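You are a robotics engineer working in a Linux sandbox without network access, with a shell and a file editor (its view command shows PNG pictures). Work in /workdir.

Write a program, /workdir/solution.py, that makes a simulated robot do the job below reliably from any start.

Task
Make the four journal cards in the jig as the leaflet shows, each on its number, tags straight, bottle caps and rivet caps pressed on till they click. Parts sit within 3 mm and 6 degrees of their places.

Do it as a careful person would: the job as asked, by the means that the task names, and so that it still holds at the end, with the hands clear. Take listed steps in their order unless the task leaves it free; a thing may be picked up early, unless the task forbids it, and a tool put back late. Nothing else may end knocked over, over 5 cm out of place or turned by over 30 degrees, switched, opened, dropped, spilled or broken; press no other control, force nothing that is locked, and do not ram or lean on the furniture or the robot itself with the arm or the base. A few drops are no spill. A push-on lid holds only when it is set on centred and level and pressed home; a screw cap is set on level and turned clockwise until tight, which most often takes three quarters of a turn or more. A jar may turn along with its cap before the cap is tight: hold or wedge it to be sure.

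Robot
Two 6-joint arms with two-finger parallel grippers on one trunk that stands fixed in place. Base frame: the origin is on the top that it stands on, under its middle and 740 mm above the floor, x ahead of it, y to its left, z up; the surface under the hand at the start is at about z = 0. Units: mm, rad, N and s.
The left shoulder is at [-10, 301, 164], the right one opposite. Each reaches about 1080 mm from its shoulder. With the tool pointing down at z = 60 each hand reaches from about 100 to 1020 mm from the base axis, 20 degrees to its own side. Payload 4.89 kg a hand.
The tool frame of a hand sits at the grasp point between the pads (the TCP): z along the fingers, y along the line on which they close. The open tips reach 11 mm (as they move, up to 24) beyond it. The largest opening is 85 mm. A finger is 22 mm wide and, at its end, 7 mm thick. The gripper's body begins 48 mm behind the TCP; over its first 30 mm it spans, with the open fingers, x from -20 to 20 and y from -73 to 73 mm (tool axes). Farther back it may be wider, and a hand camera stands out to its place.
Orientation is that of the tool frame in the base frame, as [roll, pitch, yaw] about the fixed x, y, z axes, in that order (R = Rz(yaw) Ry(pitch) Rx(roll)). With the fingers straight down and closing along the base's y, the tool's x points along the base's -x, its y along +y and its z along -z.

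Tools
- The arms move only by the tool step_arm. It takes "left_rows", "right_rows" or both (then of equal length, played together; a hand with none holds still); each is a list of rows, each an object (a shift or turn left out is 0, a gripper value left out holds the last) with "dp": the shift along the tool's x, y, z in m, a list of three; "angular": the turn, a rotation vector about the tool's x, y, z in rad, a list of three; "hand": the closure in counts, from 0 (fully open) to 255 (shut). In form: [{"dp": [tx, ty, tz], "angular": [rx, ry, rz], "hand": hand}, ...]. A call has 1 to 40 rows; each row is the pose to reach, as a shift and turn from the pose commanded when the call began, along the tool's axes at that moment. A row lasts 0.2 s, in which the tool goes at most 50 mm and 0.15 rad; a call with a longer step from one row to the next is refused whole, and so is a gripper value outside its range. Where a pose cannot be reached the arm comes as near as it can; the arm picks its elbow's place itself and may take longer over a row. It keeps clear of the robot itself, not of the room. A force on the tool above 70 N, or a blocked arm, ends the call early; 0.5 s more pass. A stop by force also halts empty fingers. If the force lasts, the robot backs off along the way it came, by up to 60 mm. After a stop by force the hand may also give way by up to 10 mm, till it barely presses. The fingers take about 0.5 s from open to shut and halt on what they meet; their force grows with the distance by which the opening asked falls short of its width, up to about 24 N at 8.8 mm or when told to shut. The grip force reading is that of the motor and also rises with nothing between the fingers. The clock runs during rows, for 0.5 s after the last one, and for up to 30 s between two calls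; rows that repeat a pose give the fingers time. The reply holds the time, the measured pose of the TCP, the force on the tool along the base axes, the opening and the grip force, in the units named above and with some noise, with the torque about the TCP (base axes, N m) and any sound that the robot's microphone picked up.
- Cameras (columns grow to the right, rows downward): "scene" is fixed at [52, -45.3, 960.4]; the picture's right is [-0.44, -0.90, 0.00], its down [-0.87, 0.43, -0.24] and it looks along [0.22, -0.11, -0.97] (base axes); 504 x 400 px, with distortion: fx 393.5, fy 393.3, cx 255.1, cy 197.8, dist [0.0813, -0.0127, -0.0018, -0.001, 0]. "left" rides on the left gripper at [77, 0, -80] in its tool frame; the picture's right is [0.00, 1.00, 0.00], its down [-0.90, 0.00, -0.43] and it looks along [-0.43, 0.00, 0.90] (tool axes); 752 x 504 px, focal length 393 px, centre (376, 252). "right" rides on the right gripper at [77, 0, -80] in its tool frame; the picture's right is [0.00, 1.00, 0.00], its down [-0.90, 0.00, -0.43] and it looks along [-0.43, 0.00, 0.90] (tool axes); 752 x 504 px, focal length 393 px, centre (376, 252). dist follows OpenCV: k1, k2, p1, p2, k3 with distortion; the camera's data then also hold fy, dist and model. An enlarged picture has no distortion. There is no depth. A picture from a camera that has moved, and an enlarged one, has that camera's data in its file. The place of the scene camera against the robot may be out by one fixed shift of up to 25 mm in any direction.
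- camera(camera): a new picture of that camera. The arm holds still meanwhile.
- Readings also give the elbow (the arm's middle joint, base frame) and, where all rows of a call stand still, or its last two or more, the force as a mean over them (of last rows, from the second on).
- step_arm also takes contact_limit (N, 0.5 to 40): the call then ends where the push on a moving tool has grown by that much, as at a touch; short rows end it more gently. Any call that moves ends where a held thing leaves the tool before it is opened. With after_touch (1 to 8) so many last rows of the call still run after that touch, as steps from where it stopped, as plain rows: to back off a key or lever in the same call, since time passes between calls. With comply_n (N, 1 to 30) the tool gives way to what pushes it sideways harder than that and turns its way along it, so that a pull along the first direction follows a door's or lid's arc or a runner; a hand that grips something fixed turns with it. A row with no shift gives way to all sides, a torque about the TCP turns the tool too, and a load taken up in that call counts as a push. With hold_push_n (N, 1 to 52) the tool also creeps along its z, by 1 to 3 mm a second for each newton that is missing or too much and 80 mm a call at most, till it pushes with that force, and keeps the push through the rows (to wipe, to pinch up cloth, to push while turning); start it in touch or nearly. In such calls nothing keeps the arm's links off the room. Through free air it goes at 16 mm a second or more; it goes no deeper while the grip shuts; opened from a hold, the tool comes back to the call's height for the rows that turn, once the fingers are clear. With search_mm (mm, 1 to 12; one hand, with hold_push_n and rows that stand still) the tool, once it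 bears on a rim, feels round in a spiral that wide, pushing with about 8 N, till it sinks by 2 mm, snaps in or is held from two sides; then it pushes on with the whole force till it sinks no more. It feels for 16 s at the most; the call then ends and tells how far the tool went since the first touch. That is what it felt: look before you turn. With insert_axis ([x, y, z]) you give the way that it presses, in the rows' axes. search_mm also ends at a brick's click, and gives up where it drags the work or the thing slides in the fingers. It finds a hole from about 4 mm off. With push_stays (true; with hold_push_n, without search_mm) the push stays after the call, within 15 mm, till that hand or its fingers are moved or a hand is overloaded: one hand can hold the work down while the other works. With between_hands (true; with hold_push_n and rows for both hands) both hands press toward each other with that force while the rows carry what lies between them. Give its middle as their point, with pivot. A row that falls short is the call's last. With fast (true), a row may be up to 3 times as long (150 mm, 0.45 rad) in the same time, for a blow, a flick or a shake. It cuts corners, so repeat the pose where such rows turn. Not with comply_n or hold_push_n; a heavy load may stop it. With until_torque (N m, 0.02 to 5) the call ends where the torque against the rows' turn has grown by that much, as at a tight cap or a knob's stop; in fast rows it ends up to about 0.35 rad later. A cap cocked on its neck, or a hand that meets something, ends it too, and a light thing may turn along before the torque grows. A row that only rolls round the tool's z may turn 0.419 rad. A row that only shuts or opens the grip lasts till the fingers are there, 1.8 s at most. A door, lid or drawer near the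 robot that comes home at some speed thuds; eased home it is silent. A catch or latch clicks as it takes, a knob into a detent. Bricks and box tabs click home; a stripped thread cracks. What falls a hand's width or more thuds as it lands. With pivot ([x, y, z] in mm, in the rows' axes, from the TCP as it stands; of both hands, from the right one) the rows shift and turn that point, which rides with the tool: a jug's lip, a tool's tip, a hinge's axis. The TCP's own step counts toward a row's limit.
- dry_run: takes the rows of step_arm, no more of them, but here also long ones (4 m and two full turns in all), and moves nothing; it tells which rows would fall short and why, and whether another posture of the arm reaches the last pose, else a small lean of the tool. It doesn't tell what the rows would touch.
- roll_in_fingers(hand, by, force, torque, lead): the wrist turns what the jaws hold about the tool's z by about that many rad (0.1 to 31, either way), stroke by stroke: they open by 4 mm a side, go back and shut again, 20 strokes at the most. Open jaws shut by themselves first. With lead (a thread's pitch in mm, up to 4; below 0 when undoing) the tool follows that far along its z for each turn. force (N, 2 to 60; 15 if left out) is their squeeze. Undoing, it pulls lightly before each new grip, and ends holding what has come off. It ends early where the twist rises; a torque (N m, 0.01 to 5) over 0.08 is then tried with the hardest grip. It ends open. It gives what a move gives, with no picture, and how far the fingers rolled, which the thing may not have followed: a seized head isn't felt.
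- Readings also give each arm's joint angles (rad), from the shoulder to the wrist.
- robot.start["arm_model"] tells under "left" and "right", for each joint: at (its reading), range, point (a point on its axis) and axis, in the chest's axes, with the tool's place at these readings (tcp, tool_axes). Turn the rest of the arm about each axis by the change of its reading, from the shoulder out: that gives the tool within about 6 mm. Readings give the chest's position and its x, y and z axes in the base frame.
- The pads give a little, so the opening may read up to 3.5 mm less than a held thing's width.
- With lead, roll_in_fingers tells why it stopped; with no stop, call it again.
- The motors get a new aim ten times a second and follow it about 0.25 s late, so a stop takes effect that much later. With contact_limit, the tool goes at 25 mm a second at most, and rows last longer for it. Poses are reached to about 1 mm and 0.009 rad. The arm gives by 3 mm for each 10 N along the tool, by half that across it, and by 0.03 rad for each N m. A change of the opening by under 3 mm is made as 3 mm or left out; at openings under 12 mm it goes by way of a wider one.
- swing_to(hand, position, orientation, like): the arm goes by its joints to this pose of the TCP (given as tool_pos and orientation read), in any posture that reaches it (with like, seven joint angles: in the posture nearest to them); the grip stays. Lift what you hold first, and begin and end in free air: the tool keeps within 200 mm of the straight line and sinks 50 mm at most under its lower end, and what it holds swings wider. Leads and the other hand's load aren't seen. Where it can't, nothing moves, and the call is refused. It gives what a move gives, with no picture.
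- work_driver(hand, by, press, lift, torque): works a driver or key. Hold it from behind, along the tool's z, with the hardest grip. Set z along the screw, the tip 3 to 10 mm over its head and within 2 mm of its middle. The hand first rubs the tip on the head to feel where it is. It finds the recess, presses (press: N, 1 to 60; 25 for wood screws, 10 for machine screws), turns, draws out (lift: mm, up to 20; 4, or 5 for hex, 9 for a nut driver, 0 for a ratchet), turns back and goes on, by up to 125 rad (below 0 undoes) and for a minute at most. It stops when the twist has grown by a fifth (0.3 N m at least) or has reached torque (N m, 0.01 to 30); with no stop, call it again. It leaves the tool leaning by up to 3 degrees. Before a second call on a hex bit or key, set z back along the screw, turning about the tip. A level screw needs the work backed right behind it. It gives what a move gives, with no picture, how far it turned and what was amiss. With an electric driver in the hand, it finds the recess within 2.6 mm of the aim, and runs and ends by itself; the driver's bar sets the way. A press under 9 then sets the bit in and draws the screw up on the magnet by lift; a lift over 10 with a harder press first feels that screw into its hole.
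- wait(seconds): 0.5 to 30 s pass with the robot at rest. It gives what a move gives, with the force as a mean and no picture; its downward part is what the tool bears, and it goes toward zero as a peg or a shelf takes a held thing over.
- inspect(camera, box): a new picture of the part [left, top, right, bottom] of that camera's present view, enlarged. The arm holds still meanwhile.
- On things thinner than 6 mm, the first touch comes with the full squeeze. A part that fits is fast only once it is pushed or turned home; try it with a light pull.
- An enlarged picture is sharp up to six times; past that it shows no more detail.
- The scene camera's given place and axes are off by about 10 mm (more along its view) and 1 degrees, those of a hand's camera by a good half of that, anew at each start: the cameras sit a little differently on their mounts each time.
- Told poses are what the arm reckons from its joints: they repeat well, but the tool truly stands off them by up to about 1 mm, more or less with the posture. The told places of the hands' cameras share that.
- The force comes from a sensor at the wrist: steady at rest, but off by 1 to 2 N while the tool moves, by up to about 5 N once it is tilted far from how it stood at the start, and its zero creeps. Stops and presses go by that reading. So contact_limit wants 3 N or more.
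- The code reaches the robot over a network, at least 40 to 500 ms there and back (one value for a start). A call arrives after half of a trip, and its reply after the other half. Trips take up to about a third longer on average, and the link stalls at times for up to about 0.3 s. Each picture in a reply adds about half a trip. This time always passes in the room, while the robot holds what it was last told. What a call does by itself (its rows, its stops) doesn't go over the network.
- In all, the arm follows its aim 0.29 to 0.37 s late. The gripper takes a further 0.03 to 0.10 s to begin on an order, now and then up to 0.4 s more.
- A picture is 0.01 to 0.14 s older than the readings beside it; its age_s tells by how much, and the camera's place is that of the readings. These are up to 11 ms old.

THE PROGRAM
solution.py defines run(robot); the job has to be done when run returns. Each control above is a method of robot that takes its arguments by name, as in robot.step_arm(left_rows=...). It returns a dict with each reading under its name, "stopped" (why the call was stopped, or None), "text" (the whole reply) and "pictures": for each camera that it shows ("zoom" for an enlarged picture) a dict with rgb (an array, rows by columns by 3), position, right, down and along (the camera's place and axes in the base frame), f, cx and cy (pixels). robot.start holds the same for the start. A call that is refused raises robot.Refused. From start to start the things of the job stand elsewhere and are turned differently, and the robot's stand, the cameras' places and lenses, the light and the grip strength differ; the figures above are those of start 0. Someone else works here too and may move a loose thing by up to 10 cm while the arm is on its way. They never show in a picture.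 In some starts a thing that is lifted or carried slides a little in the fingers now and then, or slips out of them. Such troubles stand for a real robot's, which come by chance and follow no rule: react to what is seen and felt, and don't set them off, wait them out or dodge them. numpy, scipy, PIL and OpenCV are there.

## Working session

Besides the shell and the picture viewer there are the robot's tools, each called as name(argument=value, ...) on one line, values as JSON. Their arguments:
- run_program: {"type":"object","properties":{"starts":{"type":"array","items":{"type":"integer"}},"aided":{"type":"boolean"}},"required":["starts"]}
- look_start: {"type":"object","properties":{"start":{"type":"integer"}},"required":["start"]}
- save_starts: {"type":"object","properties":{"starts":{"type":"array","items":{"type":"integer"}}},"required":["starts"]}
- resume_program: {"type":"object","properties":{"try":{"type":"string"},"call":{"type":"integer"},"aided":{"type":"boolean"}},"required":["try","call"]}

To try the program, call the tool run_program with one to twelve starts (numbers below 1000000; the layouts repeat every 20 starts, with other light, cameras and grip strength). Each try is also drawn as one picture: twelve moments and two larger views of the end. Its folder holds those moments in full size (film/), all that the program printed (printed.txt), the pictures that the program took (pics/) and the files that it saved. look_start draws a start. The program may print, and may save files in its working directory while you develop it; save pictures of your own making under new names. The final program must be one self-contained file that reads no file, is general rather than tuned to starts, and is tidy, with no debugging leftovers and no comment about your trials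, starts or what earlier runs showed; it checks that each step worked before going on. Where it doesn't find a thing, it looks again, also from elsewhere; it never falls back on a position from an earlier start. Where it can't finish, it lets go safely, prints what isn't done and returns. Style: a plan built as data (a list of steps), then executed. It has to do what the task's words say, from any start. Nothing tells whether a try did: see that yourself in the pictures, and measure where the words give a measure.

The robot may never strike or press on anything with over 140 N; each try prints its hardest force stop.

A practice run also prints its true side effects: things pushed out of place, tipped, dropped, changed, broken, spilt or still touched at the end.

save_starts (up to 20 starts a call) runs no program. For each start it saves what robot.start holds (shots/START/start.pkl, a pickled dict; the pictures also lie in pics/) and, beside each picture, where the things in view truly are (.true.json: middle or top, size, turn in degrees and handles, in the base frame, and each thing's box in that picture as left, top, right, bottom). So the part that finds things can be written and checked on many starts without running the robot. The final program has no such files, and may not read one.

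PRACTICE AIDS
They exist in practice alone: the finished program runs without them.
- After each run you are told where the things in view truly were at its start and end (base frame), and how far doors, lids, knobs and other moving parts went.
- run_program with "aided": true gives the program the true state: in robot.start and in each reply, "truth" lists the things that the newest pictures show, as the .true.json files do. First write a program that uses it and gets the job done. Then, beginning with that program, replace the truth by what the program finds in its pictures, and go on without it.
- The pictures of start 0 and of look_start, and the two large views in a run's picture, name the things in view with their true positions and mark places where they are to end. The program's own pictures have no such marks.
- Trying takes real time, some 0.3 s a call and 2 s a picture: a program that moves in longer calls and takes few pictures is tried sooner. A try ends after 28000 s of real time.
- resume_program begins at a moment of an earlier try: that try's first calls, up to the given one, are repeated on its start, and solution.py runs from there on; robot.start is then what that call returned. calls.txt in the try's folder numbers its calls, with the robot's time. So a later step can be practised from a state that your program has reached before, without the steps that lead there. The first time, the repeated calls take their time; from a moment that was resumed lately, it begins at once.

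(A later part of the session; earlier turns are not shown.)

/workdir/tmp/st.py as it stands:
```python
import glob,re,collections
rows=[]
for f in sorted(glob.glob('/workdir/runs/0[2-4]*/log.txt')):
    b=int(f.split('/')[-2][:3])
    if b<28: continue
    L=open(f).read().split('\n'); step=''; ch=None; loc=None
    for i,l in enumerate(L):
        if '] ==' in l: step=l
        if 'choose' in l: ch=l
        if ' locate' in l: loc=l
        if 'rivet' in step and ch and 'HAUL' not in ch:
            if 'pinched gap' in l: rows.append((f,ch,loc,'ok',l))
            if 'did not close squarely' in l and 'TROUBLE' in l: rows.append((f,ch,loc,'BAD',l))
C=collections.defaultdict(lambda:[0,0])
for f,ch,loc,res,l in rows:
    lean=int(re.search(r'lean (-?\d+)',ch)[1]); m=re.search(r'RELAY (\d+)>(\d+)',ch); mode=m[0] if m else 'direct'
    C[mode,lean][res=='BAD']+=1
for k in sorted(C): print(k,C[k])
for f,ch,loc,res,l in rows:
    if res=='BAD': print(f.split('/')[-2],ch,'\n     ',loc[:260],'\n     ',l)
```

run_program(starts=[282,279,285,290,288,284,281,289,302,299,278,322])

```text
start 282: the program ran to its end; ended at 1366 s after 670 calls; force stops 0; side effects: none; picture: runs/055_start282/film.png
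truly, at the start (base frame, mm): number eight card middle [356.0, 151.0, 23.0], turned -91.0 degrees; yellow daisy middle [316.0, -337.0, 19.0], turned -90.0 degrees; wish tag middle [424.0, 139.0, 19.0], turned -91.0 degrees; number five card middle [270.0, 152.0, 23.0], turned -91.0 degrees; white daisy middle [452.0, -337.0, 19.0], turned -90.0 degrees; wish tag middle [423.0, 49.0, 19.0], turned -91.0 degrees; number three card middle [355.0, 39.0, 23.0], turned -91.0 degrees; orange daisy middle [248.0, -337.0, 19.0], turned -90.0 degrees; wish tag middle [474.0, 139.0, 19.0], turned -91.0 degrees; number nine card middle [269.0, 40.0, 23.0], turned -91.0 degrees; pink daisy middle [384.0, -337.0, 19.0], turned -90.0 degrees; wish tag middle [473.0, 49.0, 19.0], turned -91.0 degrees; navy bottle cap middle [248.0, -403.0, 19.0], turned -90.0 degrees; brass rivet cap middle [163.0, -344.0, 5.0], turned -44.0 degrees; navy bottle cap middle [316.0, -403.0, 19.0], turned -90.0 degrees; brass rivet cap middle [472.0, -248.0, 5.0], turned 79.0 degrees
truly, at the end (base frame, mm): number eight card middle [381.0, -104.0, 26.0], turned -90.0 degrees; yellow daisy middle [382.0, -84.0, 25.0], turned -89.0 degrees; wish tag middle [273.0, -128.0, 25.0], turned -91.0 degrees; number five card middle [381.0, -215.0, 26.0], turned -90.0 degrees; white daisy middle [381.0, -195.0, 25.0], turned -90.0 degrees; wish tag middle [366.0, -126.0, 25.0], turned -91.0 degrees; number three card middle [289.0, -105.0, 26.0], turned -90.0 degrees; orange daisy middle [289.0, -85.0, 25.0], turned -90.0 degrees; wish tag middle [274.0, -238.0, 25.0], turned -90.0 degrees; number nine card middle [289.0, -215.0, 26.0], turned -90.0 degrees; pink daisy middle [289.0, -194.0, 25.0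], turned -90.0 degrees; wish tag middle [366.0, -238.0, 25.0], turned -90.0 degrees; navy bottle cap middle [289.0, -85.0, 30.0], turned -90.0 degrees; brass rivet cap middle [366.0, -226.0, 31.0], turned -137.0 degrees; navy bottle cap middle [381.0, -195.0, 30.0], turned -101.0 degrees; brass rivet cap middle [366.0, -115.0, 31.0], turned -9.0 degrees
All four cards are made.
troubles 0 real 948

start 279: the program ran to its end; ended at 1263 s after 669 calls; force stops 0; side effects: none; picture: runs/055_start279/film.png
truly, at the start (base frame, mm): number eight card middle [338.0, 146.0, 23.0], turned -93.0 degrees; yellow daisy middle [322.0, -346.0, 19.0], turned -91.0 degrees; wish tag middle [406.0, 132.0, 19.0], turned -93.0 degrees; number five card middle [252.0, 150.0, 23.0], turned -93.0 degrees; white daisy middle [458.0, -348.0, 19.0], turned -91.0 degrees; wish tag middle [402.0, 42.0, 19.0], turned -93.0 degrees; number three card middle [333.0, 35.0, 23.0], turned -93.0 degrees; orange daisy middle [254.0, -345.0, 19.0], turned -91.0 degrees; wish tag middle [456.0, 130.0, 19.0], turned -93.0 degrees; number nine card middle [247.0, 38.0, 23.0], turned -93.0 degrees; pink daisy middle [390.0, -347.0, 19.0], turned -91.0 degrees; wish tag middle [452.0, 40.0, 19.0], turned -93.0 degrees; navy bottle cap middle [253.0, -411.0, 19.0], turned -91.0 degrees; brass rivet cap middle [147.0, -124.0, 5.0], turned -132.0 degrees; navy bottle cap middle [321.0, -412.0, 19.0], turned -91.0 degrees; brass rivet cap middle [478.0, -476.0, 14.0], turned -137.0 degrees
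truly, at the end (base frame, mm): number eight card middle [381.0, -104.0, 26.0], turned -90.0 degrees; yellow daisy middle [382.0, -84.0, 25.0], turned -89.0 degrees; wish tag middle [273.0, -128.0, 25.0], turned -91.0 degrees; number five card middle [382.0, -214.0, 26.0], turned -90.0 degrees; white daisy middle [382.0, -195.0, 25.0], turned -90.0 degrees; wish tag middle [367.0, -127.0, 25.0], turned -89.0 degrees; number three card middle [289.0, -105.0, 26.0], turned -90.0 degrees; orange daisy middle [288.0, -85.0, 25.0], turned -90.0 degrees; wish tag middle [274.0, -238.0, 25.0], turned -92.0 degrees; number nine card middle [290.0, -215.0, 26.0], turned -90.0 degrees; pink daisy middle [289.0, -195.0, 25.0], turned -90.0 degrees; wish tag middle [366.0, -237.0, 25.0], turned -90.0 degrees; navy bottle cap middle [289.0, -85.0, 30.0], turned -100.0 degrees; brass rivet cap middle [366.0, -115.0, 31.0], turned 138.0 degrees; navy bottle cap middle [382.0, -194.0, 30.0], turned -90.0 degrees; brass rivet cap middle [274.0, -116.0, 31.0], turned -79.0 degrees
Mishap: bottle cap on card 3 (the bottle cap did not settle in its place).
All four cards are made.
troubles 1 real 917

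start 285: the program ran to its end; ended at 1156 s after 624 calls; force stops 0; side effects: none; picture: runs/055_start285/film.png
truly, at the start (base frame, mm): number eight card middle [312.0, -45.0, 23.0], turned -96.0 degrees; yellow daisy middle [325.0, -563.0, 19.0], turned -85.0 degrees; wish tag middle [378.0, -63.0, 19.0], turned -96.0 degrees; number five card middle [226.0, -37.0, 23.0], turned -96.0 degrees; white daisy middle [460.0, -551.0, 19.0], turned -85.0 degrees; wish tag middle [369.0, -153.0, 19.0], turned -96.0 degrees; number three card middle [301.0, -157.0, 23.0], turned -96.0 degrees; orange daisy middle [257.0, -569.0, 19.0], turned -85.0 degrees; wish tag middle [428.0, -68.0, 19.0], turned -96.0 degrees; number nine card middle [215.0, -148.0, 23.0], turned -96.0 degrees; pink daisy middle [392.0, -557.0, 19.0], turned -85.0 degrees; wish tag middle [419.0, -158.0, 19.0], turned -96.0 degrees; navy bottle cap middle [263.0, -635.0, 19.0], turned -85.0 degrees; brass rivet cap middle [420.0, -671.0, 14.0], turned -95.0 degrees; navy bottle cap middle [330.0, -629.0, 19.0], turned -85.0 degrees; navy bottle cap middle [398.0, -623.0, 19.0], turned -85.0 degrees
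truly, at the end (base frame, mm): number eight card middle [382.0, -304.0, 26.0], turned -90.0 degrees; yellow daisy middle [382.0, -283.0, 25.0], turned -90.0 degrees; wish tag middle [274.0, -327.0, 25.0], turned -91.0 degrees; number five card middle [382.0, -415.0, 26.0], turned -90.0 degrees; white daisy middle [382.0, -394.0, 25.0], turned -89.0 degrees; wish tag middle [367.0, -326.0, 25.0], turned -89.0 degrees; number three card middle [290.0, -305.0, 26.0], turned -90.0 degrees; orange daisy middle [290.0, -285.0, 25.0], turned -90.0 degrees; wish tag middle [274.0, -438.0, 25.0], turned -92.0 degrees; number nine card middle [290.0, -415.0, 26.0], turned -90.0 degrees; pink daisy middle [289.0, -395.0, 25.0], turned -90.0 degrees; wish tag middle [367.0, -438.0, 25.0], turned -89.0 degrees; navy bottle cap middle [290.0, -395.0, 30.0], turned -91.0 degrees; brass rivet cap middle [367.0, -426.0, 31.0], turned 160.0 degrees; navy bottle cap middle [290.0, -285.0, 30.0], turned -86.0 degrees; brass rivet cap middle [275.0, -316.0, 31.0], turned 62.0 degrees
Mishap: bottle cap on card 5 (the bottle cap sits askew in the fingers).
Mishap: bottle cap on card 5 (the bottle cap did not settle in its place).
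All four cards are made.
troubles 2 real 798

start 290: the program ran to its end; ended at 1107 s after 604 calls; force stops 0; side effects: none; picture: runs/055_start290/film.png
truly, at the start (base frame, mm): number eight card middle [337.0, -139.0, 23.0], turned -91.0 degrees; yellow daisy middle [316.0, -637.0, 19.0], turned -90.0 degrees; wish tag middle [405.0, -152.0, 19.0], turned -91.0 degrees; number five card middle [251.0, -138.0, 23.0], turned -91.0 degrees; white daisy middle [452.0, -637.0, 19.0], turned -90.0 degrees; wish tag middle [403.0, -242.0, 19.0], turned -91.0 degrees; number three card middle [334.0, -251.0, 23.0], turned -91.0 degrees; orange daisy middle [248.0, -637.0, 19.0], turned -90.0 degrees; wish tag middle [455.0, -153.0, 19.0], turned -91.0 degrees; number nine card middle [249.0, -250.0, 23.0], turned -91.0 degrees; pink daisy middle [384.0, -637.0, 19.0], turned -90.0 degrees; wish tag middle [453.0, -243.0, 19.0], turned -91.0 degrees; navy bottle cap middle [248.0, -703.0, 19.0], turned -90.0 degrees; brass rivet cap middle [495.0, -532.0, 5.0], turned 148.0 degrees; navy bottle cap middle [316.0, -703.0, 19.0], turned -90.0 degrees; brass rivet cap middle [423.0, -769.0, 14.0], turned 41.0 degrees
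truly, at the end (base frame, mm): number eight card middle [381.0, -404.0, 26.0], turned -90.0 degrees; yellow daisy middle [381.0, -384.0, 25.0], turned -90.0 degrees; wish tag middle [275.0, -427.0, 25.0], turned -90.0 degrees; number five card middle [381.0, -515.0, 26.0], turned -90.0 degrees; white daisy middle [382.0, -495.0, 25.0], turned -90.0 degrees; wish tag middle [366.0, -427.0, 25.0], turned -90.0 degrees; number three card middle [289.0, -404.0, 26.0], turned -90.0 degrees; orange daisy middle [289.0, -384.0, 25.0], turned -91.0 degrees; wish tag middle [274.0, -538.0, 25.0], turned -90.0 degrees; number nine card middle [289.0, -514.0, 26.0], turned -90.0 degrees; pink daisy middle [290.0, -495.0, 25.0], turned -90.0 degrees; wish tag middle [366.0, -538.0, 25.0], turned -91.0 degrees; navy bottle cap middle [289.0, -384.0, 30.0], turned -91.0 degrees; brass rivet cap middle [366.0, -415.0, 31.0], turned 60.0 degrees; navy bottle cap middle [382.0, -495.0, 30.0], turned -88.0 degrees; brass rivet cap middle [366.0, -526.0, 31.0], turned -51.0 degrees
Mishap: rivet cap on card 9 (the right arm has no free way).
Mishap: rivet cap on card 9 (the right arm has no free way).
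All four cards are made.
troubles 2 real 740

start 288: the program ran to its end; ended at 1154 s after 619 calls; force stops 0; side effects: none; picture: runs/055_start288/film.png
truly, at the start (base frame, mm): number eight card middle [314.0, -144.0, 23.0], turned -94.0 degrees; yellow daisy middle [235.0, -652.0, 19.0], turned -96.0 degrees; wish tag middle [381.0, -160.0, 19.0], turned -94.0 degrees; number five card middle [228.0, -138.0, 23.0], turned -94.0 degrees; white daisy middle [370.0, -667.0, 19.0], turned -96.0 degrees; wish tag middle [374.0, -250.0, 19.0], turned -94.0 degrees; number three card middle [306.0, -256.0, 23.0], turned -94.0 degrees; orange daisy middle [167.0, -645.0, 19.0], turned -96.0 degrees; wish tag middle [431.0, -164.0, 19.0], turned -94.0 degrees; number nine card middle [220.0, -250.0, 23.0], turned -94.0 degrees; pink daisy middle [302.0, -660.0, 19.0], turned -96.0 degrees; wish tag middle [424.0, -254.0, 19.0], turned -94.0 degrees; navy bottle cap middle [160.0, -711.0, 19.0], turned -96.0 degrees; brass rivet cap middle [212.0, -425.0, 5.0], turned -17.0 degrees; navy bottle cap middle [227.0, -718.0, 19.0], turned -96.0 degrees; brass rivet cap middle [442.0, -665.0, 5.0], turned -108.0 degrees
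truly, at the end (base frame, mm): number eight card middle [381.0, -404.0, 26.0], turned -90.0 degrees; yellow daisy middle [380.0, -385.0, 25.0], turned -90.0 degrees; wish tag middle [274.0, -427.0, 25.0], turned -90.0 degrees; number five card middle [381.0, -515.0, 26.0], turned -90.0 degrees; white daisy middle [380.0, -495.0, 25.0], turned -90.0 degrees; wish tag middle [366.0, -428.0, 25.0], turned -90.0 degrees; number three card middle [290.0, -405.0, 26.0], turned -90.0 degrees; orange daisy middle [290.0, -385.0, 25.0], turned -91.0 degrees; wish tag middle [274.0, -538.0, 25.0], turned -92.0 degrees; number nine card middle [289.0, -514.0, 26.0], turned -90.0 degrees; pink daisy middle [289.0, -495.0, 25.0], turned -91.0 degrees; wish tag middle [365.0, -537.0, 25.0], turned -91.0 degrees; navy bottle cap middle [289.0, -494.0, 30.0], turned -92.0 degrees; brass rivet cap middle [275.0, -416.0, 31.0], turned 16.0 degrees; navy bottle cap middle [290.0, -385.0, 30.0], turned -90.0 degrees; brass rivet cap middle [274.0, -525.0, 31.0], turned 167.0 degrees
Mishap: rivet cap on card 9 (the rivet cap is not where it was).
All four cards are made.
troubles 1 real 787

start 284: the program ran to its end; ended at 1021 s after 593 calls; force stops 0; side effects: none; picture: runs/055_start284/film.png
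truly, at the start (base frame, mm): number eight card middle [289.0, 141.0, 23.0], turned -85.0 degrees; yellow daisy middle [281.0, -353.0, 19.0], turned -94.0 degrees; wish tag middle [358.0, 136.0, 19.0], turned -85.0 degrees; number five card middle [204.0, 134.0, 23.0], turned -85.0 degrees; white daisy middle [416.0, -362.0, 19.0], turned -94.0 degrees; wish tag middle [366.0, 46.0, 19.0], turned -85.0 degrees; number three card middle [299.0, 30.0, 23.0], turned -85.0 degrees; orange daisy middle [213.0, -348.0, 19.0], turned -94.0 degrees; wish tag middle [408.0, 140.0, 19.0], turned -85.0 degrees; number nine card middle [214.0, 22.0, 23.0], turned -85.0 degrees; pink daisy middle [348.0, -357.0, 19.0], turned -94.0 degrees; wish tag middle [416.0, 51.0, 19.0], turned -85.0 degrees; navy bottle cap middle [208.0, -414.0, 19.0], turned -94.0 degrees; brass rivet cap middle [528.0, -446.0, 5.0], turned 47.0 degrees; navy bottle cap middle [276.0, -419.0, 19.0], turned -94.0 degrees; brass rivet cap middle [457.0, -121.0, 5.0], turned -88.0 degrees
truly, at the end (base frame, mm): number eight card middle [381.0, -104.0, 26.0], turned -90.0 degrees; yellow daisy middle [382.0, -84.0, 25.0], turned -90.0 degrees; wish tag middle [274.0, -127.0, 25.0], turned -89.0 degrees; number five card middle [381.0, -214.0, 26.0], turned -90.0 degrees; white daisy middle [381.0, -194.0, 25.0], turned -90.0 degrees; wish tag middle [366.0, -127.0, 25.0], turned -90.0 degrees; number three card middle [290.0, -105.0, 26.0], turned -90.0 degrees; orange daisy middle [290.0, -85.0, 25.0], turned -91.0 degrees; wish tag middle [275.0, -238.0, 25.0], turned -90.0 degrees; number nine card middle [290.0, -215.0, 26.0], turned -90.0 degrees; pink daisy middle [290.0, -195.0, 25.0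], turned -89.0 degrees; wish tag middle [366.0, -237.0, 25.0], turned -91.0 degrees; navy bottle cap middle [290.0, -195.0, 30.0], turned -90.0 degrees; brass rivet cap middle [275.0, -226.0, 31.0], turned -39.0 degrees; navy bottle cap middle [290.0, -85.0, 30.0], turned -91.0 degrees; brass rivet cap middle [366.0, -115.0, 31.0], turned -178.0 degrees
All four cards are made.
troubles 0 real 772

start 281: the program ran to its end; ended at 1084 s after 590 calls; force stops 0; side effects: none; picture: runs/055_start281/film.png
truly, at the start (base frame, mm): number eight card middle [340.0, 145.0, 23.0], turned -85.0 degrees; yellow daisy middle [248.0, -324.0, 19.0], turned -95.0 degrees; wish tag middle [408.0, 140.0, 19.0], turned -85.0 degrees; number five card middle [254.0, 137.0, 23.0], turned -85.0 degrees; white daisy middle [383.0, -335.0, 19.0], turned -95.0 degrees; wish tag middle [416.0, 50.0, 19.0], turned -85.0 degrees; number three card middle [350.0, 33.0, 23.0], turned -85.0 degrees; orange daisy middle [180.0, -318.0, 19.0], turned -95.0 degrees; wish tag middle [458.0, 145.0, 19.0], turned -85.0 degrees; number nine card middle [264.0, 25.0, 23.0], turned -85.0 degrees; pink daisy middle [316.0, -329.0, 19.0], turned -95.0 degrees; wish tag middle [466.0, 55.0, 19.0], turned -85.0 degrees; navy bottle cap middle [175.0, -384.0, 19.0], turned -95.0 degrees; brass rivet cap middle [528.0, -420.0, 5.0], turned 73.0 degrees; navy bottle cap middle [242.0, -389.0, 19.0], turned -95.0 degrees; brass rivet cap middle [119.0, -160.0, 5.0], turned 22.0 degrees
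truly, at the end (base frame, mm): number eight card middle [382.0, -104.0, 26.0], turned -90.0 degrees; yellow daisy middle [382.0, -84.0, 25.0], turned -92.0 degrees; wish tag middle [274.0, -128.0, 25.0], turned -90.0 degrees; number five card middle [382.0, -215.0, 26.0], turned -90.0 degrees; white daisy middle [381.0, -194.0, 25.0], turned -91.0 degrees; wish tag middle [366.0, -127.0, 25.0], turned -91.0 degrees; number three card middle [290.0, -105.0, 26.0], turned -90.0 degrees; orange daisy middle [290.0, -85.0, 25.0], turned -91.0 degrees; wish tag middle [274.0, -238.0, 25.0], turned -90.0 degrees; number nine card middle [290.0, -215.0, 26.0], turned -90.0 degrees; pink daisy middle [289.0, -195.0, 25.0], turned -90.0 degrees; wish tag middle [367.0, -238.0, 25.0], turned -90.0 degrees; navy bottle cap middle [290.0, -195.0, 30.0], turned -89.0 degrees; brass rivet cap middle [275.0, -226.0, 31.0], turned -78.0 degrees; navy bottle cap middle [290.0, -85.0, 30.0], turned -89.0 degrees; brass rivet cap middle [275.0, -116.0, 31.0], turned -68.0 degrees
Mishap: card 3 (the card 3 is not in the fingers).
Mishap: card 3 (the card 3 is not in the fingers).
Mishap: rivet cap on card 9 (the left arm does not reach down there).
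Mishap: rivet cap on card 9 (the rivet cap is not in the fingers).
All four cards are made.
troubles 14 real 835

start 289: the program ran to its end; ended at 1028 s after 570 calls; force stops 0; side effects: none; picture: runs/055_start289/film.png
truly, at the start (base frame, mm): number eight card middle [365.0, -59.0, 23.0], turned -94.0 degrees; yellow daisy middle [335.0, -565.0, 19.0], turned -90.0 degrees; wish tag middle [432.0, -74.0, 19.0], turned -94.0 degrees; number five card middle [280.0, -52.0, 23.0], turned -94.0 degrees; white daisy middle [471.0, -564.0, 19.0], turned -90.0 degrees; wish tag middle [426.0, -164.0, 19.0], turned -94.0 degrees; number three card middle [357.0, -170.0, 23.0], turned -94.0 degrees; orange daisy middle [267.0, -566.0, 19.0], turned -90.0 degrees; wish tag middle [482.0, -78.0, 19.0], turned -94.0 degrees; number nine card middle [271.0, -164.0, 23.0], turned -94.0 degrees; pink daisy middle [403.0, -565.0, 19.0], turned -90.0 degrees; wish tag middle [476.0, -168.0, 19.0], turned -94.0 degrees; navy bottle cap middle [267.0, -632.0, 19.0], turned -90.0 degrees; brass rivet cap middle [567.0, -673.0, 5.0], turned -81.0 degrees; navy bottle cap middle [335.0, -631.0, 19.0], turned -90.0 degrees; brass rivet cap middle [308.0, -670.0, 14.0], turned 58.0 degrees
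truly, at the end (base frame, mm): number eight card middle [381.0, -304.0, 26.0], turned -90.0 degrees; yellow daisy middle [381.0, -284.0, 25.0], turned -90.0 degrees; wish tag middle [275.0, -328.0, 25.0], turned -89.0 degrees; number five card middle [382.0, -415.0, 26.0], turned -90.0 degrees; white daisy middle [382.0, -395.0, 25.0], turned -91.0 degrees; wish tag middle [366.0, -327.0, 25.0], turned -90.0 degrees; number three card middle [290.0, -305.0, 26.0], turned -90.0 degrees; orange daisy middle [290.0, -284.0, 25.0], turned -89.0 degrees; wish tag middle [274.0, -437.0, 25.0], turned -90.0 degrees; number nine card middle [289.0, -414.0, 26.0], turned -90.0 degrees; pink daisy middle [289.0, -394.0, 25.0], turned -91.0 degrees; wish tag middle [366.0, -438.0, 25.0], turned -90.0 degrees; navy bottle cap middle [290.0, -285.0, 30.0], turned -91.0 degrees; brass rivet cap middle [274.0, -425.0, 31.0], turned -171.0 degrees; navy bottle cap middle [382.0, -395.0, 30.0], turned -89.0 degrees; brass rivet cap middle [367.0, -426.0, 31.0], turned -30.0 degrees
Mishap: card 3 (the card 3 did not settle in its place).
All four cards are made.
troubles 1 real 788

start 302: the program ran to its end; ended at 1483 s after 678 calls; force stops 0; side effects: none; picture: runs/055_start302/film.png
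truly, at the start (base frame, mm): number eight card middle [356.0, 151.0, 23.0], turned -91.0 degrees; yellow daisy middle [316.0, -337.0, 19.0], turned -90.0 degrees; wish tag middle [424.0, 139.0, 19.0], turned -91.0 degrees; number five card middle [270.0, 152.0, 23.0], turned -91.0 degrees; white daisy middle [452.0, -337.0, 19.0], turned -90.0 degrees; wish tag middle [423.0, 49.0, 19.0], turned -91.0 degrees; number three card middle [355.0, 39.0, 23.0], turned -91.0 degrees; orange daisy middle [248.0, -337.0, 19.0], turned -90.0 degrees; wish tag middle [474.0, 139.0, 19.0], turned -91.0 degrees; number nine card middle [269.0, 40.0, 23.0], turned -91.0 degrees; pink daisy middle [384.0, -337.0, 19.0], turned -90.0 degrees; wish tag middle [473.0, 49.0, 19.0], turned -91.0 degrees; navy bottle cap middle [248.0, -403.0, 19.0], turned -90.0 degrees; navy bottle cap middle [316.0, -403.0, 19.0], turned -90.0 degrees; brass rivet cap middle [472.0, -248.0, 5.0], turned 79.0 degrees; navy bottle cap middle [384.0, -403.0, 19.0], turned -90.0 degrees
truly, at the end (base frame, mm): number eight card middle [381.0, -104.0, 26.0], turned -90.0 degrees; yellow daisy middle [382.0, -84.0, 25.0], turned -90.0 degrees; wish tag middle [274.0, -128.0, 25.0], turned -92.0 degrees; number five card middle [381.0, -214.0, 26.0], turned -90.0 degrees; white daisy middle [381.0, -193.0, 25.0], turned -90.0 degrees; wish tag middle [367.0, -127.0, 25.0], turned -90.0 degrees; number three card middle [290.0, -105.0, 26.0], turned -90.0 degrees; orange daisy middle [289.0, -85.0, 25.0], turned -90.0 degrees; wish tag middle [274.0, -238.0, 25.0], turned -90.0 degrees; number nine card middle [290.0, -214.0, 26.0], turned -90.0 degrees; pink daisy middle [290.0, -194.0, 25.0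], turned -90.0 degrees; wish tag middle [366.0, -237.0, 25.0], turned -90.0 degrees; navy bottle cap middle [289.0, -85.0, 30.0], turned -87.0 degrees; brass rivet cap middle [366.0, -225.0, 31.0], turned -135.0 degrees; navy bottle cap middle [381.0, -194.0, 30.0], turned -90.0 degrees; brass rivet cap middle [366.0, -115.0, 31.0], turned -6.0 degrees
Mishap: tag on card 5 (the tag is not where it was).
Mishap: rivet cap on card 9 (neither hand can get at the rivet cap).
All four cards are made.
troubles 2 real 1154

start 299: the program ran to its end; ended at 1513 s after 668 calls; force stops 0; side effects: none; picture: runs/055_start299/film.png
truly, at the start (base frame, mm): number eight card middle [338.0, 146.0, 23.0], turned -93.0 degrees; yellow daisy middle [322.0, -346.0, 19.0], turned -91.0 degrees; wish tag middle [406.0, 132.0, 19.0], turned -93.0 degrees; number five card middle [252.0, 150.0, 23.0], turned -93.0 degrees; white daisy middle [458.0, -348.0, 19.0], turned -91.0 degrees; wish tag middle [402.0, 42.0, 19.0], turned -93.0 degrees; number three card middle [333.0, 35.0, 23.0], turned -93.0 degrees; orange daisy middle [254.0, -345.0, 19.0], turned -91.0 degrees; wish tag middle [456.0, 130.0, 19.0], turned -93.0 degrees; number nine card middle [247.0, 38.0, 23.0], turned -93.0 degrees; pink daisy middle [390.0, -347.0, 19.0], turned -91.0 degrees; wish tag middle [452.0, 40.0, 19.0], turned -93.0 degrees; navy bottle cap middle [253.0, -411.0, 19.0], turned -91.0 degrees; brass rivet cap middle [147.0, -124.0, 5.0], turned -132.0 degrees; navy bottle cap middle [321.0, -412.0, 19.0], turned -91.0 degrees; brass rivet cap middle [478.0, -476.0, 14.0], turned -137.0 degrees
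truly, at the end (base frame, mm): number eight card middle [382.0, -105.0, 26.0], turned -90.0 degrees; yellow daisy middle [382.0, -84.0, 25.0], turned -90.0 degrees; wish tag middle [275.0, -128.0, 25.0], turned -90.0 degrees; number five card middle [381.0, -214.0, 26.0], turned -90.0 degrees; white daisy middle [381.0, -194.0, 25.0], turned -90.0 degrees; wish tag middle [367.0, -127.0, 25.0], turned -90.0 degrees; number three card middle [290.0, -105.0, 26.0], turned -90.0 degrees; orange daisy middle [290.0, -84.0, 25.0], turned -91.0 degrees; wish tag middle [275.0, -238.0, 25.0], turned -90.0 degrees; number nine card middle [289.0, -215.0, 26.0], turned -90.0 degrees; pink daisy middle [289.0, -194.0, 25.0], turned -90.0 degrees; wish tag middle [366.0, -237.0, 25.0], turned -90.0 degrees; navy bottle cap middle [290.0, -85.0, 30.0], turned -90.0 degrees; brass rivet cap middle [367.0, -116.0, 31.0], turned 139.0 degrees; navy bottle cap middle [381.0, -194.0, 30.0], turned -92.0 degrees; brass rivet cap middle [275.0, -116.0, 31.0], turned 138.0 degrees
Mishap: rivet cap on card 3 (the fingers did not close squarely on the rivet cap).
Mishap: rivet cap on card 3 (the rivet cap is not where it was).
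Mishap: rivet cap on card 3 (the rivet cap sits askew in the fingers).
All four cards are made.
troubles 3 real 996

start 278: the program ran to its end; ended at 1045 s after 596 calls; force stops 0; side effects: none; picture: runs/055_start278/film.png
truly, at the start (base frame, mm): number eight card middle [368.0, 151.0, 23.0], turned -92.0 degrees; yellow daisy middle [316.0, -337.0, 19.0], turned -90.0 degrees; wish tag middle [436.0, 137.0, 19.0], turned -92.0 degrees; number five card middle [282.0, 153.0, 23.0], turned -92.0 degrees; white daisy middle [452.0, -337.0, 19.0], turned -90.0 degrees; wish tag middle [433.0, 47.0, 19.0], turned -92.0 degrees; number three card middle [364.0, 39.0, 23.0], turned -92.0 degrees; orange daisy middle [248.0, -337.0, 19.0], turned -90.0 degrees; wish tag middle [486.0, 136.0, 19.0], turned -92.0 degrees; number nine card middle [278.0, 41.0, 23.0], turned -92.0 degrees; pink daisy middle [384.0, -337.0, 19.0], turned -90.0 degrees; wish tag middle [483.0, 46.0, 19.0], turned -92.0 degrees; navy bottle cap middle [248.0, -403.0, 19.0], turned -90.0 degrees; brass rivet cap middle [285.0, -454.0, 14.0], turned 28.0 degrees; navy bottle cap middle [316.0, -403.0, 19.0], turned -90.0 degrees; brass rivet cap middle [454.0, -507.0, 5.0], turned 173.0 degrees
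truly, at the end (base frame, mm): number eight card middle [382.0, -104.0, 26.0], turned -90.0 degrees; yellow daisy middle [382.0, -84.0, 25.0], turned -90.0 degrees; wish tag middle [275.0, -128.0, 25.0], turned -89.0 degrees; number five card middle [382.0, -214.0, 26.0], turned -90.0 degrees; white daisy middle [382.0, -194.0, 25.0], turned -90.0 degrees; wish tag middle [366.0, -126.0, 25.0], turned -91.0 degrees; number three card middle [290.0, -105.0, 26.0], turned -90.0 degrees; orange daisy middle [289.0, -85.0, 25.0], turned -90.0 degrees; wish tag middle [274.0, -238.0, 25.0], turned -91.0 degrees; number nine card middle [289.0, -215.0, 26.0], turned -90.0 degrees; pink daisy middle [290.0, -194.0, 25.0], turned -90.0 degrees; wish tag middle [367.0, -237.0, 25.0], turned -89.0 degrees; navy bottle cap middle [290.0, -85.0, 30.0], turned -86.0 degrees; brass rivet cap middle [275.0, -116.0, 31.0], turned -63.0 degrees; navy bottle cap middle [382.0, -194.0, 30.0], turned -89.0 degrees; brass rivet cap middle [274.0, -226.0, 31.0], turned 79.0 degrees
All four cards are made.
troubles 0 real 809

start 322: the program ran to its end; ended at 1320 s after 658 calls; force stops 0; side effects: none; picture: runs/055_start322/film.png
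truly, at the start (base frame, mm): number eight card middle [356.0, 151.0, 23.0], turned -91.0 degrees; yellow daisy middle [316.0, -337.0, 19.0], turned -90.0 degrees; wish tag middle [424.0, 139.0, 19.0], turned -91.0 degrees; number five card middle [270.0, 152.0, 23.0], turned -91.0 degrees; white daisy middle [452.0, -337.0, 19.0], turned -90.0 degrees; wish tag middle [423.0, 49.0, 19.0], turned -91.0 degrees; number three card middle [355.0, 39.0, 23.0], turned -91.0 degrees; orange daisy middle [248.0, -337.0, 19.0], turned -90.0 degrees; wish tag middle [474.0, 139.0, 19.0], turned -91.0 degrees; number nine card middle [269.0, 40.0, 23.0], turned -91.0 degrees; pink daisy middle [384.0, -337.0, 19.0], turned -90.0 degrees; wish tag middle [473.0, 49.0, 19.0], turned -91.0 degrees; navy bottle cap middle [248.0, -403.0, 19.0], turned -90.0 degrees; navy bottle cap middle [316.0, -403.0, 19.0], turned -90.0 degrees; brass rivet cap middle [472.0, -248.0, 5.0], turned 79.0 degrees; navy bottle cap middle [384.0, -403.0, 19.0], turned -90.0 degrees
truly, at the end (base frame, mm): number eight card middle [381.0, -104.0, 26.0], turned -90.0 degrees; yellow daisy middle [381.0, -84.0, 25.0], turned -89.0 degrees; wish tag middle [275.0, -126.0, 25.0], turned -90.0 degrees; number five card middle [381.0, -215.0, 26.0], turned -90.0 degrees; white daisy middle [382.0, -195.0, 25.0], turned -90.0 degrees; wish tag middle [366.0, -126.0, 25.0], turned -90.0 degrees; number three card middle [289.0, -104.0, 26.0], turned -90.0 degrees; orange daisy middle [289.0, -84.0, 25.0], turned -90.0 degrees; wish tag middle [273.0, -237.0, 25.0], turned -91.0 degrees; number nine card middle [289.0, -214.0, 26.0], turned -90.0 degrees; pink daisy middle [289.0, -194.0, 25.0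], turned -90.0 degrees; wish tag middle [366.0, -238.0, 25.0], turned -90.0 degrees; navy bottle cap middle [289.0, -84.0, 30.0], turned -88.0 degrees; brass rivet cap middle [366.0, -226.0, 31.0], turned -130.0 degrees; navy bottle cap middle [381.0, -195.0, 30.0], turned -90.0 degrees; brass rivet cap middle [366.0, -115.0, 31.0], turned -14.0 degrees
All four cards are made.
troubles 0 real 928
```

```bash
cd /workdir; sed -i 's/if b<28/if b<55/; s/0\[2-4\]\*/0[5-9]*/' tmp/st.py; python tmp/st.py; echo; grep -n -B6 -A14 "did not settle" runs/055_start289/log.txt | cut -c1-230; echo ------; grep -n -E "TROUBLE|STOP" runs/055_start281/log.txt | cut -c1-220
```

```text
('RELAY 0>0', 24) [1, 0]
('RELAY 0>0', 30) [5, 0]
('RELAY 0>0', 37) [1, 0]
('RELAY 180>90', 24) [5, 0]
('RELAY 90>22', 37) [5, 0]
('direct', 0) [33, 0]
('direct', 6) [7, 0]
('direct', 12) [6, 0]
('direct', 18) [1, 0]
('direct', 24) [2, 1]
055_start299 [506 1100s]   choose left cost 9.0 lean 24 cam down yaw 110 depth -0.0 at -2 open 21 grounded direct [ 477.6  -476.04    9.  ] cpu 1.5 
      [513 1120s]   locate True rivet cap [ 476.52 -475.66    9.  ] yaw 0.0 tilt 0.0 was [ 477.6  -476.04    9.  ] shares [0.92, 0.92, 0.66] 52 shots [130, 131]  
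      [518 1134s] !! TROUBLE Trouble the fingers did not close squarely on the rivet cap | gap 20.7 at [ 475.8 -470.7   35.2]

214-[541 912s] == tag on card 5 review
215-[545 939s]   locate True tag [ 367.14 -438.43   23.  ] yaw -89.8 tilt 0.0 was [ 366.13 -438.29   23.  ] shares [0.9, 0.9, 0.9] 5 shots [140, 141] 
216-[545 939s]   seated True [ 0.9   0.59 -1.01] yaw 0.2 tilt 0.4 share 0.9 shot 141 
217-[545 939s] == card 3 review
218-[549 950s]   locate True card 3 [ 290.27 -304.41   22.42] yaw -90.0 tilt 7.6 was [ 289.75 -304.81   20.  ] shares [0.98, 0.98, 0.98] 164 shots [142, 143] 
219-[549 950s]   seated False [0.62 1.46 2.42] yaw -0.0 tilt 7.6 share 0.72 shot 143 
220:[549 950s] !! TROUBLE Trouble the card 3 did not settle in its place | gap 84.8 at [ 274.4 -276.5  168.1]
221-[549 950s]   seated False [0.62 1.46 2.42] yaw -0.0 tilt 7.6 share 0.72 shot 143 
222-[549 950s]   choose left cost 2.0 lean 8 cam up yaw 90 depth -3.5 at 0 open 68  direct [ 290.27 -304.41   22.42] cpu 0.1
223-[555 978s]   locate True card 3 [ 288.71 -304.24   20.  ] yaw -90.0 tilt 0.0 was [ 290.27 -304.41   22.42] shares [0.92, 0.92, 0.92] 5 shots [144, 145] 
224-[555 978s]   seated True [ 0.44 -0.11  0.  ] yaw -0.0 tilt 0.0 share 0.92 shot 145 
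225-[555 978s]   seated True [ 0.44 -0.11  0.  ] yaw -0.0 tilt 0.0 share 0.92 shot 145 
226-[555 978s] == tag on card 3 review
227-[559 989s]   locate True tag [ 274.26 -329.16   23.  ] yaw -89.4 tilt 0.0 was [ 274.48 -328.21   23.  ] shares [0.9, 0.9, 0.9] 5 shots [146, 147] 
228-[559 989s]   seated True [ 1.91  0.56 -0.  ] yaw 0.6 tilt 0.0 share 0.65 shot 147 
229-[559 989s] == card 9 review
230-[565 1006s]   locate True card 9 [ 289.84 -414.16   20.8 ] yaw -90.0 tilt 0.2 was [ 289.44 -414.91   20.  ] shares [0.79, 0.72, 0.72] 13 shots [148, 149] 
231-[565 1006s]   seated True [0.32 1.19 0.8 ] yaw -0.0 tilt 0.2 share 0.79 shot 149 
232-[565 1006s] == tag on card 9 review
233-[569 1021s]   locate True tag [ 274.04 -437.32   23.  ] yaw -90.1 tilt 0.0 was [ 274.45 -438.43   23.  ] shares [0.91, 0.91, 0.85] 5 shots [150, 151] 
234-[569 1021s]   seated True [ 0.15 -0.82 -0.83] yaw -0.1 tilt 0.2 share 0.81 shot 151 
------
28:[107 212s]    STOP stopped in row 4 (right hand): the held thing left the tool; the commanded pose is now the measured one
29:[107 212s] !! TROUBLE Dropped the card 3 is not in the fingers | gap 50.0 at [ 289.2 -103.7   82. ]
30:[107 212s] !! TROUBLE Dropped the card 3 is not in the fingers | gap 50.0 at [ 289.2 -103.7   82. ]
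31:[107 212s] !! TROUBLE Dropped the card 3 is not in the fingers | gap 50.0 at [ 289.2 -103.7   82. ]
32:[107 212s] !! TROUBLE Dropped the card 3 is not in the fingers | gap 50.0 at [ 289.2 -103.7   82. ]
41:[123 251s]    STOP stopped in row 6 (right hand): the held thing left the tool; the commanded pose is now the measured one
42:[123 251s] !! TROUBLE Dropped the card 3 is not in the fingers | gap 50.0 at [ 289.9 -104.5   81.6]
43:[123 251s] !! TROUBLE Dropped the card 3 is not in the fingers | gap 50.0 at [ 289.9 -104.5   81.6]
44:[123 251s] !! TROUBLE Dropped the card 3 is not in the fingers | gap 50.0 at [ 289.9 -104.5   81.6]
45:[123 251s] !! TROUBLE Dropped the card 3 is not in the fingers | gap 50.0 at [ 289.9 -104.5   81.6]
46:[123 251s] !! TROUBLE Dropped the card 3 is not in the fingers | gap 50.0 at [ 289.9 -104.5   81.6]
216:[511 904s] !! TROUBLE Trouble the left arm does not reach down there | gap 21.6 at [ 521.3 -415.1   25.5]
221:[525 928s]    STOP stopped in row 10 (left hand): the held thing left the tool; the commanded pose is now the measured one
222:[525 928s] !! TROUBLE Dropped the rivet cap is not in the fingers | gap 4.0 at [ 377.7 -318.1  104.2]
223:[525 928s] !! TROUBLE Dropped the rivet cap is not in the fingers | gap 4.0 at [ 377.7 -318.1  104.2]
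224:[525 928s] !! TROUBLE Dropped the rivet cap is not in the fingers | gap 4.0 at [ 377.7 -318.1  104.2]
225:[525 928s] !! TROUBLE Dropped the rivet cap is not in the fingers | gap 4.0 at [ 377.7 -318.1  104.2]
```

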